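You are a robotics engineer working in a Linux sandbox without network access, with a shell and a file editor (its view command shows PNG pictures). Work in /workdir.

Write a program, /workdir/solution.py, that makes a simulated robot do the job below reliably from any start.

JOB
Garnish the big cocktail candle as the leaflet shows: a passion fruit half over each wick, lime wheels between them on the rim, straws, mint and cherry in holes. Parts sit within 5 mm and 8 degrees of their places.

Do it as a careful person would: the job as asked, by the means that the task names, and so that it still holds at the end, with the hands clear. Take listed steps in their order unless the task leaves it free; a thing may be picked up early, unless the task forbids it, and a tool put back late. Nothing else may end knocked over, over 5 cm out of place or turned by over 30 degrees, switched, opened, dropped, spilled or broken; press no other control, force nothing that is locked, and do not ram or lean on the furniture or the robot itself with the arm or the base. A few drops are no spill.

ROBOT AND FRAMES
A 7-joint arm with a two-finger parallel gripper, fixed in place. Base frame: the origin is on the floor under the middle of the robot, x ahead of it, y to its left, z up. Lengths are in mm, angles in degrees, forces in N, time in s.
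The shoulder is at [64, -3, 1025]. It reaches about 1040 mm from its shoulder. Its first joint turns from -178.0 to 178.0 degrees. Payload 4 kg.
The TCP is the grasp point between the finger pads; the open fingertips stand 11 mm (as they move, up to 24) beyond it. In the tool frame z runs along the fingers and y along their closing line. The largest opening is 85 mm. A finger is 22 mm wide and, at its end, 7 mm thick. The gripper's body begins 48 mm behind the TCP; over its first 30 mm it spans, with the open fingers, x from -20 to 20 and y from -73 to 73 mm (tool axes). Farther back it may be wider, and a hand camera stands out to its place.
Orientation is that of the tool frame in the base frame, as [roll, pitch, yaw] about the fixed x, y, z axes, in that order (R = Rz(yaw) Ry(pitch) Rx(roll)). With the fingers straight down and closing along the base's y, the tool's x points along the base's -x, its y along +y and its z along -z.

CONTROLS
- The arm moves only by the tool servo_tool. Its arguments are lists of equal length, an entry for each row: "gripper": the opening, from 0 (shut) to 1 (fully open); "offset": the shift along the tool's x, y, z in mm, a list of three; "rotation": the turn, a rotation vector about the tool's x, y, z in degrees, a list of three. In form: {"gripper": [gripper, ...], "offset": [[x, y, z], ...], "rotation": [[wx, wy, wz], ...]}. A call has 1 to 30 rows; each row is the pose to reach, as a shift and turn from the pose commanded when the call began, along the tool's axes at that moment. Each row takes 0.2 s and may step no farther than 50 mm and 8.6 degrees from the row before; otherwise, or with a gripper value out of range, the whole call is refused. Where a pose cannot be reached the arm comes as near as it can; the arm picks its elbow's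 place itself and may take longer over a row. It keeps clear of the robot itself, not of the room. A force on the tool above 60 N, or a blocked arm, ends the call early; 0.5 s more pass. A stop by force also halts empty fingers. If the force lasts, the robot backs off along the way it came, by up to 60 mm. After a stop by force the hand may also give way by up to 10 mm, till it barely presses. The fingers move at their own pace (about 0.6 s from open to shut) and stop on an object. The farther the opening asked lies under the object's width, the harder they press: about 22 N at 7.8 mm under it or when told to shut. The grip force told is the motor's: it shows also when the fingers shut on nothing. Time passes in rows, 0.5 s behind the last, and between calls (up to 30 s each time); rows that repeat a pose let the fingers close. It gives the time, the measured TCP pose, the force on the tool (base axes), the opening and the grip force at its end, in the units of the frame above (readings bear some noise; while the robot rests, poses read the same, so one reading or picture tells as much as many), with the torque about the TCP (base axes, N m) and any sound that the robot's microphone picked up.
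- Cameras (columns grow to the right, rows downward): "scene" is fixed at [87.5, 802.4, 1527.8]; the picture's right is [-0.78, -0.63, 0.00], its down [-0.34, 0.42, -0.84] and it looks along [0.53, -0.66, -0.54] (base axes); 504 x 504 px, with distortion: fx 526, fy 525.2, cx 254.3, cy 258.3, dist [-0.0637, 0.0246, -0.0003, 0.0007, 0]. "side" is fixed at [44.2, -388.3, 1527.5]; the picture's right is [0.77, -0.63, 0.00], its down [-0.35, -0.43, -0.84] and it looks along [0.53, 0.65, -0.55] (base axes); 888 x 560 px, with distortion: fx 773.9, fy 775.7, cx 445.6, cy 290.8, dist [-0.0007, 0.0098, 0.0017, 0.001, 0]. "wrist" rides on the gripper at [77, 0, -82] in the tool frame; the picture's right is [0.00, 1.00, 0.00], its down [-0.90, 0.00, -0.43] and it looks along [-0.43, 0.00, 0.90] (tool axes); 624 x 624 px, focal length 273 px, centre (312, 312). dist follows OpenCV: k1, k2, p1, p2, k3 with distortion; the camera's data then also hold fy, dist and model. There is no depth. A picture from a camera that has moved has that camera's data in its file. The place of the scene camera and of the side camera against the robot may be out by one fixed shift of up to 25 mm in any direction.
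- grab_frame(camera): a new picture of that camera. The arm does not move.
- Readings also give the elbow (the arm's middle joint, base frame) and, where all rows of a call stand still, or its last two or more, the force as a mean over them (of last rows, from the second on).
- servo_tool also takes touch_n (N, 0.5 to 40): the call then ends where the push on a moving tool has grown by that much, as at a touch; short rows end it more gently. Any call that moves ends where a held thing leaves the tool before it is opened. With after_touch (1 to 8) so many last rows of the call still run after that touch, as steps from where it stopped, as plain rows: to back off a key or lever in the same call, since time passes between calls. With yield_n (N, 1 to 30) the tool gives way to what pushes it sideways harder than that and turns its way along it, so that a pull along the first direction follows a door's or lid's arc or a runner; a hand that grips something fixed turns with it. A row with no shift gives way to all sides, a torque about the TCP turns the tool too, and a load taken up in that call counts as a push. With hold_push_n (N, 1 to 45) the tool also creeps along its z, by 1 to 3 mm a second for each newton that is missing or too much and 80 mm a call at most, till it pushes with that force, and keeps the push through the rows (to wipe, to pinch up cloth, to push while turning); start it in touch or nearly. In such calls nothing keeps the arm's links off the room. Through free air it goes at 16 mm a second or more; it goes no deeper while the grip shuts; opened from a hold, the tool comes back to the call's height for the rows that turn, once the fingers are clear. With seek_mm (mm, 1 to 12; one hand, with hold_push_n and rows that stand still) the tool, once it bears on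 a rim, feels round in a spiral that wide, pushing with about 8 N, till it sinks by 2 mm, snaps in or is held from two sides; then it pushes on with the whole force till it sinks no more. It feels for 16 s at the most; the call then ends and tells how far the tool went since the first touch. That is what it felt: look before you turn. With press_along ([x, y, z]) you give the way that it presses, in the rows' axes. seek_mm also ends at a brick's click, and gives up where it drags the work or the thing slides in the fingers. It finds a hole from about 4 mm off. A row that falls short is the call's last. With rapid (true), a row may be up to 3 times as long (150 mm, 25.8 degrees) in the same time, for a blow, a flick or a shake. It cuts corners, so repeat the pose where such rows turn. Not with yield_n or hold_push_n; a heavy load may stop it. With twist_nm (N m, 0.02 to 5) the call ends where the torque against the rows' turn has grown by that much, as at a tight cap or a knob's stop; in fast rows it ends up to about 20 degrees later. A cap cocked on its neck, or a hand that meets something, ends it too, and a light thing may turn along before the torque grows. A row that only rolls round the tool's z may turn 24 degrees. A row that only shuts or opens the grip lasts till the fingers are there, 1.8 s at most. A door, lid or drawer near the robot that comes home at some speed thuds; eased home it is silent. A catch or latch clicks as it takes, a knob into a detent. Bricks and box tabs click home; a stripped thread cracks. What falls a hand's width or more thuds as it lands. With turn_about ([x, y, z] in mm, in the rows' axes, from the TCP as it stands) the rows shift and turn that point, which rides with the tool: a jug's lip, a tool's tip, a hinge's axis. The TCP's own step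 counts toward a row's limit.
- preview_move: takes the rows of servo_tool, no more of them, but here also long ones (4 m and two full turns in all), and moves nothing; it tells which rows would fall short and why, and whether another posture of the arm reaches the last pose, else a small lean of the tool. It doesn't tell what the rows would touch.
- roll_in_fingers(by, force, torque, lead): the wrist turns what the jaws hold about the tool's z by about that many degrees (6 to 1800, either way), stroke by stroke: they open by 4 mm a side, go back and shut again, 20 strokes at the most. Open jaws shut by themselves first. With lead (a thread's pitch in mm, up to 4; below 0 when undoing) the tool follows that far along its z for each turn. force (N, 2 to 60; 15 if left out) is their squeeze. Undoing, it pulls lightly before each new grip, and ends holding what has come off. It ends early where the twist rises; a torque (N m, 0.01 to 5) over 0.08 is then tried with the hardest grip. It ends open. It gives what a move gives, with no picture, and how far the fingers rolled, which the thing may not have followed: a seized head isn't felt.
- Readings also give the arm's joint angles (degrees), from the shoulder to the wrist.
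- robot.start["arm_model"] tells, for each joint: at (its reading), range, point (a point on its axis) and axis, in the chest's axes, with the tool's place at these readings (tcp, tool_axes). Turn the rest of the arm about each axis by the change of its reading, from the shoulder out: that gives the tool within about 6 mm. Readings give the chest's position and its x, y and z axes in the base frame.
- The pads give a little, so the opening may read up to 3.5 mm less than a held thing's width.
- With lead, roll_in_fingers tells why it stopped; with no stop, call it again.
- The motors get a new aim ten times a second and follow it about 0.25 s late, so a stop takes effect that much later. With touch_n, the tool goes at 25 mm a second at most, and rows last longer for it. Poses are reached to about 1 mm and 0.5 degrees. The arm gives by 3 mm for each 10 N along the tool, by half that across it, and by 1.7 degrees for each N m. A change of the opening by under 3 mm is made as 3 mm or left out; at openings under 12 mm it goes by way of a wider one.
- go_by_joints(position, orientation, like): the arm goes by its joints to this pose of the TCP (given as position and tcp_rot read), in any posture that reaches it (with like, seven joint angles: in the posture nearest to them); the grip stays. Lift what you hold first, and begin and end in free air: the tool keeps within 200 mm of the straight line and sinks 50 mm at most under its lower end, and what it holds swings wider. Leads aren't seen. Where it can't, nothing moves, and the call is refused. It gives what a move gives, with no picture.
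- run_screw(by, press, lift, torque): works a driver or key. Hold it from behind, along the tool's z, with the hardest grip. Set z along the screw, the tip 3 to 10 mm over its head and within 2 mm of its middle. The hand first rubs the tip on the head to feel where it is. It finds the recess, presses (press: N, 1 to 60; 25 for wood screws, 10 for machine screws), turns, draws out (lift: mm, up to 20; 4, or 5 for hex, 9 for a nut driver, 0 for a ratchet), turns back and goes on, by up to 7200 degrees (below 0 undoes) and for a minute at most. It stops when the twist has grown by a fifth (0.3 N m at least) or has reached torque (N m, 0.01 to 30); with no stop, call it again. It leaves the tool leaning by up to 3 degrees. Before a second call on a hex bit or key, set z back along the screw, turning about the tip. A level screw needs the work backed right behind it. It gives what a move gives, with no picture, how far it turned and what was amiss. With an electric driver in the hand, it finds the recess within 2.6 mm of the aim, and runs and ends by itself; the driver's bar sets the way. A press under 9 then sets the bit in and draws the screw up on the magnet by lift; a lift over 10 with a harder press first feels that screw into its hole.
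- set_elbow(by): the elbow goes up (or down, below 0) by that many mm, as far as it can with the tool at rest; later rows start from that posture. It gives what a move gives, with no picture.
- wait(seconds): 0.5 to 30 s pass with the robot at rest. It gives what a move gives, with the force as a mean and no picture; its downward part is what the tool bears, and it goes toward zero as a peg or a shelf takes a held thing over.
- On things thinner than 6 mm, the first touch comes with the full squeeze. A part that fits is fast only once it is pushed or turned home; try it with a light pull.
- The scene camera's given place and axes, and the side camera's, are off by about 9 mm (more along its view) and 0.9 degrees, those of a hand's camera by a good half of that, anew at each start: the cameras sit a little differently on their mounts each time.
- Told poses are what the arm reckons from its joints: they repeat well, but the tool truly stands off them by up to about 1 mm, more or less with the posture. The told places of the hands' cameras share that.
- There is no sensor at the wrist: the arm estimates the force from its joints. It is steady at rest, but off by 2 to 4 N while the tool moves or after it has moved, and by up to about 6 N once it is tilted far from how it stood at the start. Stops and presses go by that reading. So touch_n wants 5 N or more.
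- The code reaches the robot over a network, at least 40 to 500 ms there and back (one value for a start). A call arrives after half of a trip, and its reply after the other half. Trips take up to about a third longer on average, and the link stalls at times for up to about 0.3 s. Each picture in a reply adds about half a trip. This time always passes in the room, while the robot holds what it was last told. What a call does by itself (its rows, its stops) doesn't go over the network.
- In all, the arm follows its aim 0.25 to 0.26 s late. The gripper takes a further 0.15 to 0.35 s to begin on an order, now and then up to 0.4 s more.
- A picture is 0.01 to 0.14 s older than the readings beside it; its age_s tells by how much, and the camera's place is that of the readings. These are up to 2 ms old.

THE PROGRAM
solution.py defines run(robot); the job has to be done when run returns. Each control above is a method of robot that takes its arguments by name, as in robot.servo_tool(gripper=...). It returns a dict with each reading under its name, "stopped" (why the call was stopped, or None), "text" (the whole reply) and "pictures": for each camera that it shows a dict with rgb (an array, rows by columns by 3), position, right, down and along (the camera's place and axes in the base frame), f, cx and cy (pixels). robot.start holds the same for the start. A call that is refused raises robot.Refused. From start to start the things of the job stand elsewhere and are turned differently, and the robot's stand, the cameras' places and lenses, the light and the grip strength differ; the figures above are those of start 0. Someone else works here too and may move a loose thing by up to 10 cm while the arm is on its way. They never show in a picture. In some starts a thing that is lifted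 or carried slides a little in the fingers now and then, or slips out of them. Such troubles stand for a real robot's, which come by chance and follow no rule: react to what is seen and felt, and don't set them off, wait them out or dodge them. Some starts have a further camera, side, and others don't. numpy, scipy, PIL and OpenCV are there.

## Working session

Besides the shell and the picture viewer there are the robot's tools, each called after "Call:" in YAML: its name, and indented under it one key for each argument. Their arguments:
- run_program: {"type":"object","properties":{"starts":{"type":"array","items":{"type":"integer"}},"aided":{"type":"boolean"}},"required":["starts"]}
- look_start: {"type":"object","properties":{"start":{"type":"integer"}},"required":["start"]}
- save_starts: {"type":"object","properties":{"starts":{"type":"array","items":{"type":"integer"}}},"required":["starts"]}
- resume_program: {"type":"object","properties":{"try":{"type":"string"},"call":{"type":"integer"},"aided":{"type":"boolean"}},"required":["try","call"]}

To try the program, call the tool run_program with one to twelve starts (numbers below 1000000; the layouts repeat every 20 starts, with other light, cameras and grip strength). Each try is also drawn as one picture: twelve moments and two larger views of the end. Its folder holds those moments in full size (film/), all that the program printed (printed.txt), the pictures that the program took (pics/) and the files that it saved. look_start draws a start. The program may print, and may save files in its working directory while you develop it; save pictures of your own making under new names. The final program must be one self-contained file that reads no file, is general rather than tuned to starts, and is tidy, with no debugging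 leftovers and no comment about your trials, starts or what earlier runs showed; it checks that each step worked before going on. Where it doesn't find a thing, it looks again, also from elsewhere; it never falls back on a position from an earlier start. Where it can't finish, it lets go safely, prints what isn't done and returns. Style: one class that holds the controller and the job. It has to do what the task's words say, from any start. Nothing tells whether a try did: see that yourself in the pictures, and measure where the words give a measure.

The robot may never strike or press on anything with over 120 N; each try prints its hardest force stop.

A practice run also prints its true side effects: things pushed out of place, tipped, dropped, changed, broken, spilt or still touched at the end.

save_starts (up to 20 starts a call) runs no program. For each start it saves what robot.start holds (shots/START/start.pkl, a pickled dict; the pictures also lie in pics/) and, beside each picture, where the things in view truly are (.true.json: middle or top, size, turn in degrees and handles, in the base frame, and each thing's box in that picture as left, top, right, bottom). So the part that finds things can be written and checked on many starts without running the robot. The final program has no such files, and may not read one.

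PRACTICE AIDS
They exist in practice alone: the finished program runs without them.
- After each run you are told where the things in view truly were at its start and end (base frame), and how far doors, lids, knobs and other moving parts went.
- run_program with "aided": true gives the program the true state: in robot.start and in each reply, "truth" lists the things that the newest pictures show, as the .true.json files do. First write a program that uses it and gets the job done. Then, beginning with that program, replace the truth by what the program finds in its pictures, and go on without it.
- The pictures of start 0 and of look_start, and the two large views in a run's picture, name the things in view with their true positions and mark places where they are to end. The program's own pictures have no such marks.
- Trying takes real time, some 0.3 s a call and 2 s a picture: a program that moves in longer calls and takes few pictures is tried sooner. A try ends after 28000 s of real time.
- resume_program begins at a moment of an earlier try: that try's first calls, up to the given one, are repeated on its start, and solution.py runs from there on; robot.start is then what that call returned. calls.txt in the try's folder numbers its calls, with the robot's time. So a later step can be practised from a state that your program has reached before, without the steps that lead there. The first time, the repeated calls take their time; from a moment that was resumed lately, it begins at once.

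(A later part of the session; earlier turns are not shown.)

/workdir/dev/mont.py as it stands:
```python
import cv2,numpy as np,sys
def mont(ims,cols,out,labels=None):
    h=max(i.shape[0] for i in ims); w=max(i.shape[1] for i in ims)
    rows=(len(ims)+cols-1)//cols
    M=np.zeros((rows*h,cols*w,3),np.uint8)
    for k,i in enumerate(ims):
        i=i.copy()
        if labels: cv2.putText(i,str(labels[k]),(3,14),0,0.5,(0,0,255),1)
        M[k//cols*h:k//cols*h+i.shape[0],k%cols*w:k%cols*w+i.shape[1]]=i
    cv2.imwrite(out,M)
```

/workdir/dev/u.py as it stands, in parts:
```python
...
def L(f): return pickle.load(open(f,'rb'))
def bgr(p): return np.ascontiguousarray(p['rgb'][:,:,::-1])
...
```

View /workdir/dev/a.png

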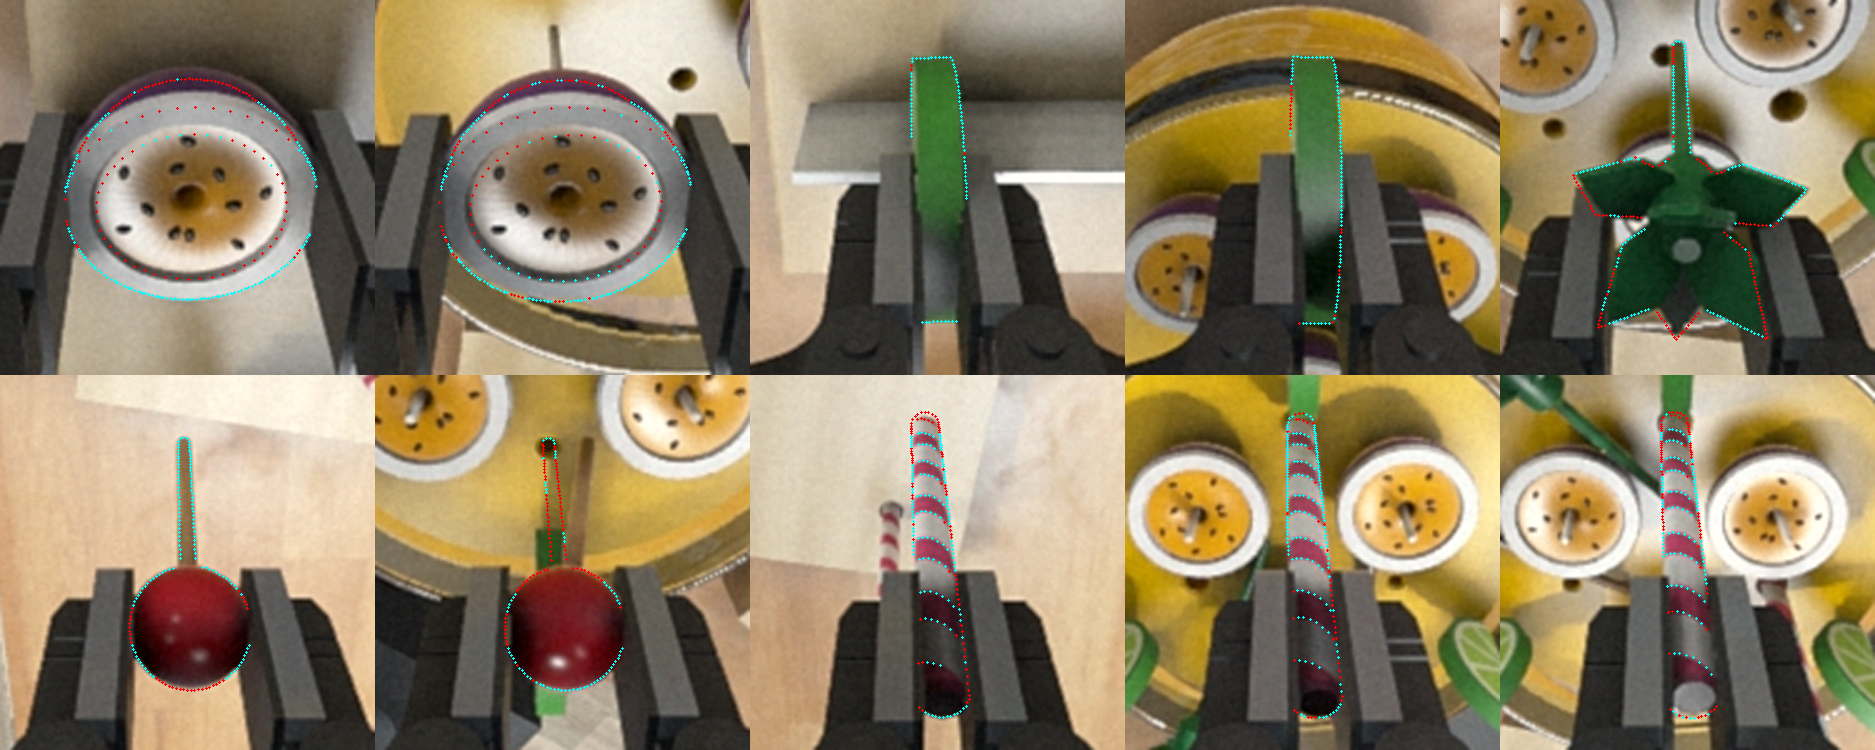

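```bash
cd /workdir; ls; ls dev runs; cat dev/p1_vision.py
```

```text
dev
pics
runs
shots
solution.py
start0
dev:
a.png
b.png
ba.py
base.py
mint.py
mont.py
ov.py
p1_vision.py
t1.py
u.py

runs:
002_start0
003_start2
004_start2
005_start2
006_start1
006_start11
006_start25
006_start47
006_start6
"""Garnish the big cocktail candle in the leaflet's order.

Everything is measured with the hand camera: 3D models of the candle and the parts are found by
colour and then fitted to the picture's edges, on the bench, in the fingers and once in place.
Lengths are in mm and angles in degrees; a pose is a 4 x 4 matrix in the base frame.
"""
from types import SimpleNamespace as Record

import cv2
import numpy as np
from scipy.optimize import least_squares
from scipy.spatial.transform import Rotation

X, Y, Z = np.eye(3)


# ---------------------------------------------------------------- geometry

def pose(rotation=np.eye(3), origin=(0, 0, 0)):
    result = np.eye(4)
    result[:3, :3], result[:3, 3] = rotation, origin
    return result


def turn(vector):
    return Rotation.from_rotvec(vector, degrees=True).as_matrix()


def turn_of(rotation):
    return Rotation.from_matrix(rotation).as_rotvec(degrees=True)


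def swing(start, end):
    """The smallest rotation that takes one direction to another."""
    return Rotation.align_vectors([end], [start])[0].as_matrix()


def put(frame, points):
    return np.asarray(points, float) @ frame[:3, :3].T + frame[:3, 3]


def shifted(frame, shift):
    return pose(frame[:3, :3], frame[:3, 3] + shift)


def radial(degrees):
    angle = np.radians(degrees)
    return np.stack([np.cos(angle), np.sin(angle), 0 * angle], -1)


def circle(radius, height=0.0, count=24):
    return radius * radial(np.arange(count) * 360 / count) + height * Z


def angle_between(a, b):
    return np.degrees(np.arctan2(np.linalg.norm(np.cross(a, b)), np.dot(a, b)))


def bearing(direction):
    return np.degrees(np.arctan2(direction[1], direction[0]))


def ramp(value, low, high):
    return np.clip((value - low) / (high - low), 0, 1)


def hand(yaw, lean=0.0):
    """Tool axes, fingers down. The camera looks toward the bearing `yaw`; `lean` raises its view."""
    return turn(yaw * Z) @ np.diag([-1.0, 1.0, -1.0]) @ turn(-lean * Y)


def yaw_of(rotation):
    return (bearing(rotation[:3, 1]) - 90) % 360


# ---------------------------------------------------------------- the gripper

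CAMERA_MOUNT = pose(Rotation.from_euler("xyz", [-25.47, 0, 90], degrees=True).as_matrix(), [77, 0, -81.6])
FULL_GAP = 85.0


def fingertip(gap):
    """How far the fingertips stand beyond the TCP."""
    return np.sqrt(57 ** 2 - (gap / 2 - 6) ** 2) - 32.8


def gripper_boxes(gap):
    """Low and high corners, in the tool frame, of boxes round the fingers and the hand."""
    inner, tip = gap / 2, fingertip(gap)
    finger = np.array([[[-11, inner, tip - 38], [11, inner + 7.5, tip]],
                       [[-11, inner + 5, tip - 38], [11, inner + 16, tip - 11]],
                       [[-19, inner + 1, -48], [19, 42 + 0.37 * gap, tip - 38]]])
    body = np.array([[[-22, -73, -78], [22, 73, -48]],
                     [[-48, -48, -300], [48, 48, -78]],
                     [[-100, -30, -150], [100, 30, -78]]])
    return np.concatenate([finger, np.sort(finger * [1, -1, 1], axis=1), body])


# ---------------------------------------------------------------- the things
# A shape has convex `solids` (corners, edge tone), painted `lines` (points, direction out of the
# tone, surface normal, edge tone) and `probes` (points, tone, share of them that should show it).

WAX_HEIGHT = 78.0                      # of the wax's top over the bench
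RIM_RADIUS, RIM_HEIGHT = 77.5, 25.0    # heights on the candle count from the wax's top
WICK_RADIUS, WICK_HEIGHT = 36.0, 34.0
HOLE_RADIUS, HOLE_DEPTH = 40.0, 28.0
STRIPE_PITCH, STRIPE_WIDTH = 110 / 6, 7.7


def ring_line(radius, centre, tone, outward=1, count=48):
    spokes = circle(1, count=count)
    return centre + radius * spokes, outward * spokes, np.tile(Z, (count, 1)), tone


def lathe(*profile):
    return np.vstack([circle(radius, height, 32) for radius, height in profile])


def rod(low, high, count):
    return np.linspace(low, high, count)[:, None] * Z


def fruit_shape():
    bowl = lathe((9, 0), (14, 3.5), (17.5, 8), (20, 14), (21, 20), (20.8, 21))
    return Record(solids=[(bowl, "fruit")], centre=14 * Z,
                  lines=[ring_line(20.8, 21 * Z, "pith"), ring_line(15.7, 21 * Z, "pith", -1)],
                  probes=[(circle(18.2, 21, 16), "white", 1.0), (circle(12.5, 21, 12), "orange", 0.5)])


def lime_shape():
    disc = np.vstack([circle(24, side, 64) for side in (-3.5, 3.5)])[:, [0, 2, 1]]
    inside = np.vstack([22 * radial(np.linspace(-60, 240, 14)) + side * Z for side in (-2.5, 2.5)])
    return Record(solids=[(disc, "green")], centre=0 * Z, lines=[],
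                  probes=[(inside[:, [0, 2, 1]], "green", 1.0)])


def mint_shape():
    solids = [(lathe((1.5, 0), (1.5, 65)), "dark"),
              (lathe((1.5, 65), (5.2, 69), (5.2, 86), (2.6, 89.5)), "green")]
    inside = []
    for offset, root, wide, tip in ((0, (3, 77), (12.2, 81.4), (19, 84.6)), (60, (2, 83), (7, 89.3), (13.2, 96.5))):
        leaf = np.array([[root[0], 3.5, root[1]], [root[0], -3.5, root[1]], [wide[0], 5.6, wide[1]],
                         [wide[0], -5.6, wide[1]], [tip[0], 0, tip[1]]])
        for k in range(3):
            corners = leaf @ turn((offset + 120 * k) * Z).T
            solids.append((np.vstack([corners - 0.5 * Z, corners + 0.5 * Z]), "green"))
            inside.append(0.75 * corners[2:] + 0.25 * corners.mean(0))
    return Record(solids=solids, centre=84.6 * Z, lines=[],
                  probes=[(np.vstack(inside + [rod(70, 88, 4)]), "green", 1.0)])


def cherry_shape():
    ball = lathe(*(10.5 * radial(np.linspace(-85, 85, 18))[:, :2])) + 69.5 * Z
    inside = 8.5 * np.vstack([circle(1, 0, 8), circle(0.7, 0.7, 6), circle(0.7, -0.7, 6)]) + 69.5 * Z
    return Record(solids=[(lathe((1.5, 0), (1.5, 60)), "dark"), (ball, "red")], centre=69.5 * Z, lines=[],
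                  probes=[(inside, "red", 1.0)])


def straw_shape():
    lines = []
    for side in (-1, 1):
        angles = np.arange(-360, 7 * 360, 15.0)
        heights = angles / 360 * STRIPE_PITCH + side * STRIPE_WIDTH / 2
        angles, heights = angles[abs(heights - 55) < 53], heights[abs(heights - 55) < 53]
        normals = radial(-angles)
        along = 4 * radial(-angles - 90) + STRIPE_PITCH / (2 * np.pi) * Z
        across = np.cross(normals, along / np.linalg.norm(along, axis=1, keepdims=True))
        lines.append((4 * normals + heights[:, None] * Z, across * np.sign(across[:, 2:]) * side, normals, "pink"))
    return Record(solids=[(lathe((4, 0), (4, 110)), "straw")], centre=95 * Z, lines=lines,
                  probes=[(rod(low, low + 2 * STRIPE_PITCH, 18), "pink", 0.4) for low in (28, 52, 73)])


SHAPES = {"fruit": fruit_shape(), "lime": lime_shape(), "mint": mint_shape(),
          "cherry": cherry_shape(), "straw": straw_shape()}


def candle_shape(holes, fruits):
    """The candle's wax with these open holes (middle, radius) and with fruit halves at these places."""
    probes = [(circle(62, 0, 18), "orange", 0.45)]
    for middle, radius in holes:
        probes.append((middle + circle(radius - 1.8, 0, 6), "hole", 1.0))
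        probes.append((middle + circle(radius + 1.8, 0, 6), "clear", 0.8))
    probes += [(middle + circle(18.2, 21, 12), "white", 1.0) for middle in fruits]
    lines = [ring_line(radius + 0.1, middle, "dark", count=int(8 * radius)) for middle, radius in holes]
    return Record(solids=[], centre=0 * Z, lines=lines, probes=probes)


# ---------------------------------------------------------------- pictures
# A view has the colours `rgb`, the poses `camera` and `tool`, the fingers' `gap` and the lens.

EDGE_TONES = {"green": ("green",), "red": ("red",), "pink": ("pink",), "dark": ("shade",),
              "pith": ("pale",), "fruit": ("pale", "purple"), "straw": ("pink", "bluish")}


def tone(view, name):
    """A map of the picture that is high where it shows this tone."""
    if name not in view.maps:
        r, g, b = cv2.split(cv2.GaussianBlur(view.rgb, (0, 0), 0.7) + 6)
        view.maps[name] = {
            "green": lambda: ramp(g / r, 1.02, 1.15) * ramp(g / b, 1.04, 1.15),
            "red": lambda: ramp(r / g, 1.7, 2.4) * ramp(b / g, 0.7, 0.9),
            "pink": lambda: ramp(r / g, 1.35, 1.75) * ramp(b / g, 0.9, 1.05),
            "purple": lambda: ramp(b / g, 1.1, 1.3) * ramp(r / g, 1.05, 1.25) * ramp(r / b, 1.6, 1.3),
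            "orange": lambda: ramp(b / r, 0.46, 0.32),
            "white": lambda: ramp(b / r, 0.8, 0.92) * ramp(g, 60, 90),
            "pale": lambda: ramp(b / r, 0.5, 1.0) * ramp(g, 50, 110) * 3,
            "bluish": lambda: ramp(b / g, 0.3, 1.0) * 4,
            "shade": lambda: np.log(r + g / 2) * -4,
            "hole": lambda: ramp(r / cv2.medianBlur(r.clip(0, 255).astype(np.uint8), 41), 0.85, 0.55),
            "clear": lambda: 1 - tone(view, "hole"),
        }[name]().astype(np.float32)
    return view.maps[name]


def project(view, points):
    local = (points - view.camera[:3, 3]) @ view.camera[:3, :3]
    return view.centre + view.focal * local[..., :2] / np.maximum(local[..., 2:], 1.0)


def back_project(view, pixels, height):
    """Where the rays through these pixels meet a level plane."""
    flat = (np.asarray(pixels, float) - view.centre) / view.focal
    rays = np.concatenate([flat, np.ones_like(flat[..., :1])], -1) @ view.camera[:3, :3].T
    return view.camera[:3, 3] + rays * (height - view.camera[2, 3]) / rays[..., 2:]


def sample(image, pixels):
    flat = pixels.reshape(-1, 2).astype(np.float32)
    padded = np.resize(flat, (len(flat) // 1024 + 1, 1024, 2))
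    values = cv2.remap(image, padded, None, cv2.INTER_LINEAR)
    return values.reshape((-1,) + image.shape[2:])[:len(flat)].reshape(pixels.shape[:-1] + image.shape[2:])


def hull(view, corners):
    """A convex solid's outline: its corners' indices, their pixels and the sides' outward normals."""
    pixels = project(view, corners)
    order = cv2.convexHull(pixels.astype(np.float32), returnPoints=False)[:, 0]
    pixels = pixels[order]
    sides = np.roll(pixels, -1, 0) - pixels
    lengths = np.linalg.norm(sides, axis=1) + 1e-9
    return Record(order=order, pixels=pixels, lengths=lengths, normals=sides[:, ::-1] * [1, -1] / lengths[:, None])


def covers(outline, pixels, margin):
    return (pixels @ outline.normals.T - (outline.pixels * outline.normals).sum(1)).max(1) < margin


def in_sight(view, points, others=()):
    """Which points the camera sees, past the gripper and the `others` (shape, pose)."""
    pixels = project(view, points)
    seen = np.all((pixels > 8) & (pixels < np.array(view.rgb.shape[1::-1]) - 9), axis=1)
    to_tool = np.linalg.inv(view.tool)
    eye = put(to_tool, view.camera[:3, 3])
    rays = put(to_tool, points) - eye + 1e-9
    for box in gripper_boxes(view.gap)[:7] + np.array([[-0.7, 0, 0], [0.7, 0, 0.7]]):
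        cuts = np.sort((box[:, None] - eye) / rays, axis=0)
        seen &= cuts[0].max(1) > np.minimum(cuts[1].min(1), 0.99)
    depths = np.linalg.norm(rays, axis=1)
    for shape, frame in others:
        for corners, _ in shape.solids:
            corners = put(frame, corners)
            behind = depths > np.linalg.norm(corners.mean(0) - view.camera[:3, 3])
            seen &= ~(behind & covers(hull(view, corners), pixels, 2.0))
    return seen


def model_edges(shape, frame, view, others):
    """Points of the shape that should lie on edges in this view, their normals there and their tones."""
    points, normals, tones = [], [], []
    outlines = [hull(view, put(frame, corners)) for corners, _ in shape.solids]
    for (corners, name), outline in zip(shape.solids, outlines):
        ends = np.cumsum(outline.lengths)
        count = int(np.clip(ends[-1] / 1.5, 8, 400))
        run = (np.arange(count) + 0.5) * ends[-1] / count
        side = np.searchsorted(ends, run)
        first, second = corners[outline.order][side], corners[np.roll(outline.order, -1)][side]
        found = second + (first - second) * ((ends[side] - run) / outline.lengths[side])[:, None]
        free = np.ones(count, bool)
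        for other in outlines:
            if other is not outline:
                free &= ~covers(other, project(view, put(frame, found)), 1.5)
        points.append(found[free])
        normals.append(outline.normals[side][free])
        tones += [name] * free.sum()
    eye = put(np.linalg.inv(frame), view.camera[:3, 3])
    for found, across, facing, name in shape.lines:
        front = ((eye - found) * facing).sum(1) > 0.3 * np.linalg.norm(eye - found, axis=1)
        found, across, facing = found[front], across[front], facing[front]
        here, ahead, out = (project(view, put(frame, found + step)) for step in (0, np.cross(facing, across), across))
        normal = (ahead - here)[:, ::-1] * [1, -1]
        normal *= (np.sign((normal * (out - here)).sum(1)) / np.linalg.norm(normal, axis=1))[:, None]
        points.append(found)
        normals.append(normal)
        tones += [name] * len(found)
    points, normals = np.vstack(points + [np.zeros((0, 3))]), np.vstack(normals + [np.zeros((0, 2))])
    seen = in_sight(view, put(frame, points), others)
    return points[seen], normals[seen], np.array(tones, str)[seen]


def match_edges(shape, frame, view, reach, others=()):
    """Look across each model edge, up to `reach` pixels, for the picture's edge of the right tone."""
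    points, normals, tones = model_edges(shape, frame, view, others)
    if not len(points):
        return Record(view=view, points=points, normals=normals, tones=tones, goal=np.zeros(0), weight=np.zeros(0))
    pixels = project(view, put(frame, points))
    steps = np.arange(-reach - 2, reach + 2.1, 0.5)
    lines = pixels[:, None] + normals[:, None] * steps[:, None]
    sideways = normals[:, None, ::-1] * [0.7, -0.7]
    colours = sum(sample(view.rgb, lines + k * sideways) for k in (-1, 0, 1)) / 3
    slope = np.linalg.norm(colours[:, 4:] - colours[:, :-4], axis=2)
    below, peak, above = slope[:, 1:-3], slope[:, 2:-2], slope[:, 3:-1]
    gate = np.zeros_like(peak)
    for name in set(tones):
        for feature in EDGE_TONES[name]:
            level = sample(tone(view, feature), lines[tones == name])
            gate[tones == name] = np.maximum(gate[tones == name], level[:, :-8] - level[:, 8:])
    steps = steps[4:-4]
    merit = gate.clip(0, 1) * ramp(peak, 4, 16) * ((peak >= below) & (peak > above))
    best = np.arange(len(points)), np.argmax(merit * peak ** 0.5 * np.exp(-0.5 * (steps / reach) ** 2), axis=1)
    bend = np.minimum(below[best] - 2 * peak[best] + above[best], -1e-6)
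    offset = steps[best[1]] + np.clip(0.25 * (below[best] - above[best]) / bend, -0.25, 0.25)
    return Record(view=view, points=points, normals=normals, tones=tones, weight=merit[best],
                  goal=(pixels * normals).sum(1) + offset)


def misses(match, frame):
    """How far, in pixels, the picture's edges lie outside the model's."""
    return match.goal - (project(match.view, put(frame, match.points)) * match.normals).sum(1)


def fit(shape, guess, views, slack, reaches=(7, 4, 2, 2), others=(), axes=np.eye(3)):
    """Fit a pose to the views' edges. `slack` is how far it may shift along and turn about `axes`.

    The result's `score` is the share of the visible model edges that lie on edges of the pictures.
    """
    pivot = put(guess, shape.centre)
    slack = np.asarray(slack, float)

    def moved(change):
        rotation = turn(axes @ change[3:])
        return pose(rotation, pivot + axes @ change[:3] - rotation @ pivot) @ guess

    change = np.zeros(6)
    for reach in reaches:
        matches = [match_edges(shape, moved(change), view, reach, others) for view in views]
        weight = np.concatenate([match.weight for match in matches])

        def errors(value):
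            frame = moved(value)
            return np.concatenate([misses(match, frame) for match in matches])

        slopes = np.stack([errors(change) - errors(change + 0.1 * step) for step in np.eye(6)], 1) * 10 * slack
        for width in (reach, reach / 2, reach / 3):
            error = errors(change)
            trust = weight / (1 + (error / width) ** 2) ** 2 * 0.4
            normal = slopes.T @ (trust[:, None] * slopes) + np.eye(6)
            change = change + slack * np.linalg.solve(normal, slopes.T @ (trust * error) - change / (slack + 1e-9))
    hits = (abs(errors(change)) < 1.0) & (weight > 0.25)
    return Record(pose=moved(change), score=hits.sum() / max(len(hits), 12), count=len(hits), hits=hits,
                  points=np.vstack([match.points for match in matches]),
                  spread=slack * np.sqrt(np.diag(np.linalg.inv(normal))))


def grid(middle, reach, step):
    """Points that fill a box; `reach` and `step` have a value for each axis."""
    ticks = [np.arange(-(r // s), r // s + 1) * s for r, s in zip(reach, step)]
    return middle + np.stack(np.meshgrid(*ticks), -1).reshape(-1, 3)


def vote(shape, views, places, rotations, limit=6, apart=12.0, floor=0.0):
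    """The poses, of all `places` for the shape's centre and all `rotations`, whose colours suit best."""
    best, choice = np.zeros(len(places)), np.zeros(len(places), int)
    for index, rotation in enumerate(rotations):
        score, live = np.ones(len(places)), np.arange(len(places))
        for points, name, share in shape.probes:
            spots = places[live, None] + (points - shape.centre) @ rotation.T
            shown = np.mean([sample(tone(view, name), project(view, spots)).mean(1) for view in views], axis=0)
            score[live] *= floor + (1 - floor) * np.minimum(shown / share, 0.9 + 0.1 * shown)
            live = live[score[live] > np.maximum(best[live], 0.1)]
            if not len(live):
                break
        best[live], choice[live] = score[live], index
    found = []
    while len(found) < limit and best.size and best.max() > 0:
        k = best.argmax()
        rotation = rotations[choice[k]]
        found.append(Record(pose=pose(rotation, places[k] - rotation @ shape.centre), score=best[k]))
        best[np.linalg.norm(places - places[k], axis=1) < apart] = 0
    return found


def coloured(shape, views, places, radius):
    """The places near which all views show the shape's first tone."""
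    for view in views:
        distance = np.median(np.linalg.norm(places - view.camera[:3, 3], axis=1)) if len(places) else 1e3
        size = 2 * int(radius * view.focal / distance) + 3
        near = cv2.dilate(tone(view, shape.probes[0][1]), np.ones((size, size), np.uint8))
        places = places[sample(near, project(view, places)) > 0.6] if len(places) else places
    return places
```

```bash
cd /workdir/dev; cat base.py; cat u.py; cat ba.py; cat t1.py; cat ../solution.py | tail -80
```

```text
import numpy as np, pickle, cv2
from scipy.spatial.transform import Rotation as Rot

def down(yaw=0.0, lean=0.0):
    """fingers down; yaw 0: camera on the robot's side. lean>0: fingers point away from the camera side"""
    return Rot.from_euler('z', yaw, degrees=True).as_matrix() @ np.diag([-1.,1,-1]) @ Rot.from_euler('y', -lean, degrees=True).as_matrix()

class Arm:
    def __init__(s, robot):
        s.r=robot; s.last=robot.start; s.g=1.0; s.n=0
        s.sync()
    def sync(s):
        s.p=np.array(s.last['position'],float); s.R=Rot.from_euler('xyz',s.last['tcp_rot'],degrees=True).as_matrix()
    def move(s,p=None,R=None,g=None,step=40,rstep=8,hold=1,**kw):
        p=s.p if p is None else np.array(p,float); R=s.R if R is None else R
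        if g is not None: s.g=g
        while True:
            d=s.R.T@(p-s.p); w=Rot.from_matrix(s.R.T@R).as_rotvec(degrees=True)
            n=int(max(1,np.ceil(np.linalg.norm(d)/step),np.ceil(np.linalg.norm(w)/rstep)))
            m=min(n,28)
            fr=[(k+1)/n for k in range(m)]+([1.0]*hold if m==n else [])
            s.last=s.r.servo_tool(gripper=[s.g]*len(fr),offset=[(d*f).tolist() for f in fr],rotation=[(w*f).tolist() for f in fr],**kw)
            if s.last['stopped']:
                print('STOP',s.last['stopped']); s.sync(); return s.last
            s.p=s.p+s.R@d*fr[-1]; s.R=s.R@Rot.from_rotvec(w*fr[-1],degrees=True).as_matrix()
            if m==n: return s.last
    def shot(s,name,cam='wrist'):
        o=s.r.grab_frame(camera=cam)
        p=dict(o['pictures'][cam]); p['truth']=o.get('truth'); p['tcp']=s.last['position']; p['rot']=s.last['tcp_rot']; p['gap']=s.last['finger_gap']
        pickle.dump(p,open(name+'.pkl','wb'))
        return p
import pickle,cv2,numpy as np,sys,glob,json
sys.path.insert(0,'/workdir/dev')
from mont import mont
def L(f): return pickle.load(open(f,'rb'))
def bgr(p): return np.ascontiguousarray(p['rgb'][:,:,::-1])
def up(i,k): return cv2.resize(i,None,fx=k,fy=k,interpolation=cv2.INTER_CUBIC)
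def proj(p,X):
    X=np.asarray(X,float)-p['position']
    z=X@p['along']; return np.stack([p['cx']+p['f']*(X@p['right'])/z,p['cy']+p['f']*(X@p['down'])/z],-1)
from scipy.spatial.transform import Rotation as Rot
from scipy.optimize import least_squares
from scipy.ndimage import map_coordinates, gaussian_filter, gaussian_filter1d
np.set_printoptions(precision=2,suppress=True,linewidth=170)
import os; TCP=int(os.environ.get('TCP',0))
class Cam:
    def __init__(s,p,m=np.zeros(6)):
        A=np.stack([p['right'],p['down'],p['along']],1); u,_,v=np.linalg.svd(A); A=u@v
        o=p['position']
        if TCP:
            R=Rot.from_euler('xyz',p['rot'],degrees=True).as_matrix(); o=p['tcp']+R@[77,0,-81.6]; A=R@Rot.from_euler('xyz',[-25.47,0,90],degrees=True).as_matrix()
        s.o=o+A@m[:3]; s.A=A@Rot.from_rotvec(np.radians(m[3:6])).as_matrix(); s.f=p['f']*(1+(m[6] if len(m)>6 else 0)); s.c=np.array([p['cx'],p['cy']])-0.5
    def px(s,X):
        Y=(np.asarray(X,float)-s.o)@s.A; return s.c+s.f*Y[...,:2]/Y[...,2:]
    def ray(s,u):
        u=(np.asarray(u,float)-s.c)/s.f; return np.concatenate([u,np.ones(u.shape[:-1]+(1,))],-1)@s.A.T
    def on(s,u,z):
        r=s.ray(u); return s.o+r*((z-s.o[2])/r[...,2:])
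def samp(I,u): return map_coordinates(I,[u[...,1],u[...,0]],order=1,mode='nearest')
from u import *
d=sys.argv[1]; 
P=[L(f) for f in sorted(glob.glob(d+'/c??.pkl'))]
t=[t for t in P[0]['truth'] if t['name'].startswith('big')][0]; c=np.array(t['centre']); yaw=t['yaw']
def holes(x):
    a=np.radians(x[3]+np.array([0,-90,30,150])); r=np.array([0,40,40,40])
    return np.stack([x[0]+r*np.cos(a),x[1]+r*np.sin(a),x[2]+0*a],1)
H=holes([c[0],c[1],988,yaw]); m=np.zeros(6)
RAD=[3,3,5,5]
th=np.linspace(0,2*np.pi,32,endpoint=False); D=np.stack([np.cos(th),np.sin(th),0*th],1)
# blobs
obs=[]
for i,p in enumerate(P):
    R=gaussian_filter(p['rgb'][:,:,0].astype(float),1.0); bg=cv2.medianBlur(p['rgb'][:,:,0].copy(),31).astype(float)
    n,lab,st,ce=cv2.connectedComponentsWithStats((R<0.55*bg).astype(np.uint8))
    ce=ce[(st[:,4]>5)&(st[:,4]<400)&(st[:,4]>0.55*st[:,2]*st[:,3])]
    u=Cam(p).px(H); best=max(((np.linalg.norm((u+q-u[0])[:,None]-ce[None],axis=2).min(1).clip(0,8).sum()*-1,tuple(q)) for q in ce if np.linalg.norm(q-u[0])<25))
    v=u+np.array(best[1])-u[0]
    for k in range(4): obs.append((i,k,ce[np.linalg.norm(ce-v[k],axis=1).argmin()]))
def fit(obs,m,H):
    def f(x):
        C=[Cam(p,x[:6]) for p in P]; h=x[6:].reshape(4,3)
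        return np.concatenate([C[i].px(h[k])-u for i,k,u in obs])
    r=least_squares(f,np.r_[m,H.ravel()],loss='soft_l1',f_scale=0.5); return r.x[:6],r.x[6:].reshape(4,3),r.fun.reshape(len(P),-1)
m,H,res=fit(obs,m,H); print(m,H,res.std())
for it in range(2):
    obs=[]; rr=[]
    for i,p in enumerate(P):
        C=Cam(p,m); I=p['rgb'][:,:,:2].astype(float).mean(2)
        for k in range(4):
            h=H[k].copy()
            for j in range(3):
                r=np.arange(RAD[k]-1.5,RAD[k]+2.5,0.1)
                pr=samp(I,C.px(h+D[:,None]*r[None,:,None])); g=gaussian_filter1d(pr,3,axis=1,order=1,mode='nearest')
                bg=pr[:,-6:].mean(1,keepdims=True)
                e=r[len(r)-1-np.argmax((pr<0.8*bg)[:,::-1],1)]
                s=np.linalg.lstsq(np.c_[D[:,:2],th*0+1],e,rcond=None)[0]; h[:2]+=s[:2]
            obs.append((i,k,C.px(h))); rr.append(s[2])
    m,H,res=fit(obs,m,H)
print(m,'\n',H,res.std(),np.reshape(rr,(-1,4)).mean(0)); print(res)
v=H[1:]-H[0]; print(np.hypot(v[:,0],v[:,1]),np.degrees(np.arctan2(v[:,1],v[:,0]))-yaw,c)
pickle.dump((m,H),open(d+'/cal.pk','wb'))
import os; os.environ['TCP']='1'
from u import L,glob,np,cv2,mont,up,bgr,sys
from p1_vision import *
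import time
def mkview(p,m,gain=1):
    tool=pose(Rotation.from_euler('xyz',p['rot'],degrees=True).as_matrix(),p['tcp'])
    return Record(rgb=(p['rgb']*np.float32(gain)).astype(np.float32),maps={},tool=tool,camera=tool@CAMERA_MOUNT@pose(turn(m[3:6]),m[:3]),gap=p['gap'],focal=p['f'],centre=np.array([311.5,311.5]))
def show(view,shape,T,k=4,r=70,others=()):
    mt=match_edges(shape,T,view,2,others); u=project(view,put(T,mt.points)); e=misses(mt,T)
    c=((u.min(0)+u.max(0))/2 if len(u) else project(view,T[:3,3])).astype(int).clip(r,624-r)-r
    im=up(view.rgb[c[1]:c[1]+2*r,c[0]:c[0]+2*r,::-1].clip(0,255).astype(np.uint8),k)
    for q,w,x in zip(u,mt.weight,e): cv2.circle(im,tuple(np.round((q-c+0.5)*k-0.5).astype(int).tolist()),1,(255,255,0) if w>0.25 and abs(x)<1 else (0,0,255),-1)
    return im
if __name__=='__main__':
    d='../runs/004_start2/'; m,_=L('../runs/003_start2/cal.pk'); ims=[]
    for n,kind,z,name in [('p0_1','fruit',29,'pass'),('p1_3','fruit',29,'pass'),('l0_1','lime',27,'lime'),('l1_3','lime',27,'lime'),('mi_3','mint',90,'mint'),('ch_2','cherry',85,'cher'),('ch_3','cherry',85,'cher'),('s0_2','straw',109,'stri'),('s0_3','straw',109,'stri'),('s1_3','straw',109,'stri')]:
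        p=L(d+n+'.pkl'); v=mkview(p,m,[1.02,1,0.97]); sh=SHAPES[kind]; t0=time.time()
        R=v.tool[:3,:3]@np.diag([1,-1,-1])
        fs=[fit(sh,pose(R@turn(a*Z),put(v.tool,[8*(kind=='mint'),0,z])),[v],[4,2,4,4,6,4 if kind in('lime','fruit') else 40],(10,7,4,2,2),axes=v.tool[:3,:3]) for a in {'straw':(0,90,180,270),'mint':(0,30,60,90)}.get(kind,(0,))]
        f=max(fs,key=lambda f:f.score); mid=put(f.pose,{'fruit':10.5,'lime':0,'mint':48.5,'cherry':40,'straw':55}[kind]*Z)
        t=min([t for t in p['truth'] if t['name'].startswith(name)],key=lambda t:np.linalg.norm(t['centre']-mid))
        print(n,np.array([x.score for x in fs]),mid-t['centre'],'tilt %.1f'%angle_between(f.pose[:3,2],Z),t['tilt'],'foot %.1f'%f.pose[2,3],t['foot_top_z'][0],f.spread,'%.2fs'%(time.time()-t0))
        ims.append(show(v,sh,f.pose,2.5,75))
    mont(ims,5,'a.png')
import numpy as np, pickle, cv2
from scipy.spatial.transform import Rotation as Rot

def down(yaw=0.0, lean=0.0):
    """fingers down; yaw 0: camera on the robot's side. lean>0: fingers point away from the camera side"""
    return Rot.from_euler('z', yaw, degrees=True).as_matrix() @ np.diag([-1.,1,-1]) @ Rot.from_euler('y', -lean, degrees=True).as_matrix()

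class Arm:
    def __init__(s, robot):
        s.r=robot; s.last=robot.start; s.g=1.0; s.n=0
        s.sync()
    def sync(s):
        s.p=np.array(s.last['position'],float); s.R=Rot.from_euler('xyz',s.last['tcp_rot'],degrees=True).as_matrix()
    def move(s,p=None,R=None,g=None,step=40,rstep=8,hold=1,**kw):
        p=s.p if p is None else np.array(p,float); R=s.R if R is None else R
        if g is not None: s.g=g
        while True:
            d=s.R.T@(p-s.p); w=Rot.from_matrix(s.R.T@R).as_rotvec(degrees=True)
            n=int(max(1,np.ceil(np.linalg.norm(d)/step),np.ceil(np.linalg.norm(w)/rstep)))
            m=min(n,28)
            fr=[(k+1)/n for k in range(m)]+([1.0]*hold if m==n else [])
            s.last=s.r.servo_tool(gripper=[s.g]*len(fr),offset=[(d*f).tolist() for f in fr],rotation=[(w*f).tolist() for f in fr],**kw)
            if s.last['stopped']:
                print('STOP',s.last['stopped']); s.sync(); return s.last
            s.p=s.p+s.R@d*fr[-1]; s.R=s.R@Rot.from_rotvec(w*fr[-1],degrees=True).as_matrix()
            if m==n: return s.last
    def shot(s,name,cam='wrist'):
        o=s.r.grab_frame(camera=cam)
        p=dict(o['pictures'][cam]); p['truth']=o.get('truth'); p['tcp']=s.last['position']; p['rot']=s.last['tcp_rot']; p['gap']=s.last['finger_gap']
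        pickle.dump(p,open(name+'.pkl','wb'))
        return p
CAM=np.array([77,0,-82.]); AL=np.array([-0.43,0,0.903])
def view(target,yaw,lean,dist,ahead=0):
    R=down(yaw,lean)
    d=Rot.from_euler('y',ahead,degrees=True).apply(AL)
    return np.array(target)-R@(CAM+d*dist),R
def run(robot):
    a=Arm(robot)
    a.last=robot.go_by_joints(position=[430,0,1290],orientation=Rot.from_matrix(down(180,-10)).as_euler('xyz',degrees=True).tolist(),like=[0,10,0,70,0,100,0]); a.sync()
    a.move(hold=2); T=a.shot('o0')['truth']
    def get(n): return [np.array(t['centre']) for t in T if t['name'].startswith(n)]
    c=get('big')[0]; b=get('lime')[1]; m=get('mint')[0]; ch=get('cherry')[0]
    def go(p,R,name):
        o=a.move(p,R,hold=2); a.shot(name)
    w=np.array([c[0],c[1],978])
    for k,(yaw,lean,dist) in enumerate([(180,0,260),(90,0,170),(180,-10,170),(270,0,170),(270,-20,165)]):
        go(*view(w,yaw,lean,dist),'c%02d'%k)
    a.move([c[0],c[1],1130])
    a.move([b[0],b[1],1130],down(270))
    for k,(yaw,lean,dist) in enumerate([(270,0,260),(270,0,170)]):
        go(*view([b[0],b[1]+45,930],yaw,lean,dist),'b%02d'%k)
    a.move([b[0],b[1],1130],down(270))
    q=(m+ch)/2+[40,0,0]
    a.move([q[0],q[1],1130],down(270))
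    for k,(yaw,lean,dist) in enumerate([(270,0,230),(180,0,230)]):
        go(*view([q[0],q[1],950],yaw,lean,dist),'m%02d'%k)
```

```bash
cd /workdir/dev; for d in 003_start2 006_start1 006_start6 006_start11 006_start25 006_start47; do echo == $d; TCP=1 python -c "
from u import *
m,H=L('../runs/$d/cal.pk'); P=L('../runs/$d/c00.pkl'); t=[t for t in P['truth'] if t['name'].startswith('big')][0]
v=H[1:]-H[0]; print(m,H[0]-t['centre'],H[:,2],np.hypot(v[:,0],v[:,1]),P['f'],P['cx'],t['centre'],t['size'])
"; done; ls ../runs/003_start2 ../runs/004_start2 ../runs/006_start1; python -c "
from u import *
p=L('../runs/004_start2/p0_1.pkl'); print({k:v for k,v in p.items() if k not in('rgb','truth')}); 
for t in p['truth']: print(t)
"
```

```text
== 003_start2
[-5.65 -1.87  4.71 -0.24 -0.22  0.09] [-0.3  -0.05 22.36] [978.36 978.11 978.22 978.07] [39.84 39.66 39.6 ] 273.2 312.0 [481.0, 107.0, 956.0] [160.0, 160.0, 112.0]
== 006_start1
[-4.67  1.53 -1.36  0.27  0.14  2.38] [ 0.04  0.47 21.39] [977.39 977.25 977.26 977.03] [39.43 39.57 39.42] 273.2 312.0 [622.0, -46.0, 956.0] [160.0, 160.0, 112.0]
== 006_start6
[-3.03  1.51 11.76 -0.07 -0.08  1.92] [-0.45 -0.09 21.69] [977.69 977.48 977.46 977.94] [39.83 39.92 39.59] 273.2 312.0 [437.0, 8.0, 956.0] [160.0, 160.0, 112.0]
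== 006_start11
[-0.37  3.8  -4.3   0.72 -0.08  1.68] [ 0.37  0.04 22.29] [978.29 978.04 978.25 977.97] [39.84 39.83 39.62] 273.2 312.0 [475.0, 28.0, 956.0] [160.0, 160.0, 112.0]
== 006_start25
[-0.5  -4.55  3.69 -0.09  0.64 -0.69] [-0.45  0.4  21.98] [977.98 977.82 977.61 977.93] [39.27 39.37 39.34] 273.2 312.0 [646.0, 28.0, 956.0] [160.0, 160.0, 112.0]
== 006_start47
[-1.19  2.75 -0.3   0.77 -0.27  2.03] [-0.46 -0.39 21.3 ] [977.3  977.35 977.41 977.21] [40.24 40.47 40.44] 273.2 312.0 [586.0, 34.0, 956.0] [160.0, 160.0, 112.0]
../runs/003_start2:
b00.pkl
b01.pkl
b02.pkl
b03.pkl
b04.pkl
c00.pkl
c01.pkl
c02.pkl
c03.pkl
c04.pkl
c05.pkl
c06.pkl
c07.pkl
c08.pkl
c09.pkl
c10.pkl
c11.pkl
cal.pk
calls.txt
film
film.png
g0.pkl
g1.pkl
g2.pkl
m00.pkl
m01.pkl
m02.pkl
m03.pkl
m04.pkl
m05.pkl
m06.pkl
m07.pkl
pics
printed.txt
solution.py

../runs/004_start2:
calls.txt
ch_0.pkl
ch_1.pkl
ch_2.pkl
ch_3.pkl
ch_4.pkl
ch_5.pkl
end.pkl
film
film.png
l0_0.pkl
l0_1.pkl
l0_2.pkl
l0_3.pkl
l0_4.pkl
l0_5.pkl
l1_0.pkl
l1_1.pkl
l1_2.pkl
l1_3.pkl
l1_4.pkl
l1_5.pkl
l2_0.pkl
l2_1.pkl
l2_2.pkl
l2_3.pkl
l2_4.pkl
l2_5.pkl
mi_0.pkl
mi_1.pkl
mi_2.pkl
mi_3.pkl
mi_4.pkl
mi_5.pkl
p0_0.pkl
p0_1.pkl
p0_2.pkl
p0_3.pkl
p0_4.pkl
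p0_5.pkl
p1_0.pkl
p1_1.pkl
p1_2.pkl
p1_3.pkl
p1_4.pkl
p1_5.pkl
p2_0.pkl
p2_1.pkl
p2_2.pkl
p2_3.pkl
p2_4.pkl
p2_5.pkl
pics
printed.txt
s0_0.pkl
s0_1.pkl
s0_2.pkl
s0_3.pkl
s0_4.pkl
s0_5.pkl
s1_0.pkl
s1_1.pkl
s1_2.pkl
s1_3.pkl
s1_4.pkl
s1_5.pkl
solution.py

../runs/006_start1:
b00.pkl
b01.pkl
c00.pkl
c01.pkl
c02.pkl
c03.pkl
c04.pkl
cal.pk
calls.txt
film
film.png
m00.pkl
m01.pkl
o0.pkl
pics
printed.txt
solution.py
{'position': array([ 413. ,  450.9, 1018.4]), 'right': array([1., 0., 0.]), 'down': array([-0.  , -0.9 ,  0.43]), 'along': array([ 0.  , -0.43, -0.9 ]), 'f': 273.2, 'cx': 312.0, 'cy': 312.0, 'age_s': 0.04, 'tcp': [413.5, 374.5, 937.2], 'rot': [-180.0, 0.0, 90.0], 'gap': 40.5}
{'name': 'big cocktail candle', 'centre': [481.0, 107.0, 956.0], 'size': [160.0, 160.0, 112.0], 'yaw': -54.0, 'tilt': 0, 'foot_top_z': [900.0, 1012.0]}
{'name': 'passion fruit half', 'centre': [414.0, 375.0, 919.0], 'size': [43.0, 41.0, 21.0], 'yaw': -90.0, 'tilt': 0, 'foot_top_z': [908.0, 929.0]}
{'name': 'passion fruit half', 'centre': [480.0, 375.0, 919.0], 'size': [43.0, 41.0, 21.0], 'yaw': -90.0, 'tilt': 0, 'foot_top_z': [908.0, 929.0]}
{'name': 'passion fruit half', 'centre': [546.0, 375.0, 919.0], 'size': [43.0, 41.0, 21.0], 'yaw': -90.0, 'tilt': 0, 'foot_top_z': [908.0, 929.0]}
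{'name': 'lime wheel', 'centre': [422.0, 285.0, 937.0], 'size': [48.0, 7.0, 48.0], 'yaw': -90.0, 'tilt': 0, 'foot_top_z': [913.0, 961.0]}
{'name': 'lime wheel', 'centre': [480.0, 285.0, 937.0], 'size': [48.0, 7.0, 48.0], 'yaw': -90.0, 'tilt': 0, 'foot_top_z': [913.0, 961.0]}
{'name': 'lime wheel', 'centre': [538.0, 285.0, 937.0], 'size': [48.0, 7.0, 48.0], 'yaw': -90.0, 'tilt': 0, 'foot_top_z': [913.0, 961.0]}
{'name': 'striped wax straw', 'centre': [524.0, -93.0, 961.0], 'size': [8.0, 8.0, 110.0], 'yaw': -98.0, 'tilt': 0, 'foot_top_z': [906.0, 1016.0]}
{'name': 'striped wax straw', 'centre': [513.0, -173.0, 961.0], 'size': [8.0, 8.0, 110.0], 'yaw': -98.0, 'tilt': 0, 'foot_top_z': [906.0, 1016.0]}
{'name': 'cherry pick', 'centre': [432.0, -163.0, 946.0], 'size': [21.0, 21.0, 80.0], 'yaw': -98.0, 'tilt': 3, 'foot_top_z': [905.0, 986.0]}
{'name': 'mint sprig', 'centre': [443.0, -84.0, 955.0], 'size': [34.0, 35.0, 97.0], 'yaw': -98.0, 'tilt': 3, 'foot_top_z': [905.0, 1004.0]}
{'name': 'fruit board', 'centre': [480.0, 330.0, 917.0], 'size': [190.0, 190.0, 35.0], 'yaw': -90.0, 'tilt': 0, 'foot_top_z': [900.0, 935.0]}
{'name': 'garnish leaflet', 'centre': [710.0, 315.0, 1033.0], 'size': [420.0, 193.0, 265.0], 'yaw': -90.0, 'tilt': 0, 'foot_top_z': [900.0, 1165.0]}
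{'name': 'kitchen scale tare button', 'centre': [644.0, 575.0, 919.0], 'handles': [[644.0, 575.0, 921.0]], 'moves': 'slides', 'axis': [0.0, 0.0, -1.0], 'now': -0.0, 'shut_open': [0.0, 2.0]}
{'name': 'kitchen scale', 'centre': [730.0, 630.0, 909.0], 'size': [170.0, 220.0, 18.0], 'yaw': -90.0, 'tilt': 0, 'foot_top_z': [900.0, 918.0]}
```

```bash
cd /workdir/dev; cat mont.py; cat > t0.py <<'E'
from t1 import *
ims=[bgr(L('../runs/006_start6/o0.pkl')),bgr(L('../runs/006_start6/c02.pkl'))]
p=L('../runs/004_start2/p1_3.pkl'); ims.append(bgr(p))
p=L('../runs/004_start2/s1_3.pkl'); ims.append(bgr(p))
mont(ims,2,'a.png')
E
python t0.py
```

```text
import cv2,numpy as np,sys
def mont(ims,cols,out,labels=None):
    h=max(i.shape[0] for i in ims); w=max(i.shape[1] for i in ims)
    rows=(len(ims)+cols-1)//cols
    M=np.zeros((rows*h,cols*w,3),np.uint8)
    for k,i in enumerate(ims):
        i=i.copy()
        if labels: cv2.putText(i,str(labels[k]),(3,14),0,0.5,(0,0,255),1)
        M[k//cols*h:k//cols*h+i.shape[0],k%cols*w:k%cols*w+i.shape[1]]=i
    cv2.imwrite(out,M)
```

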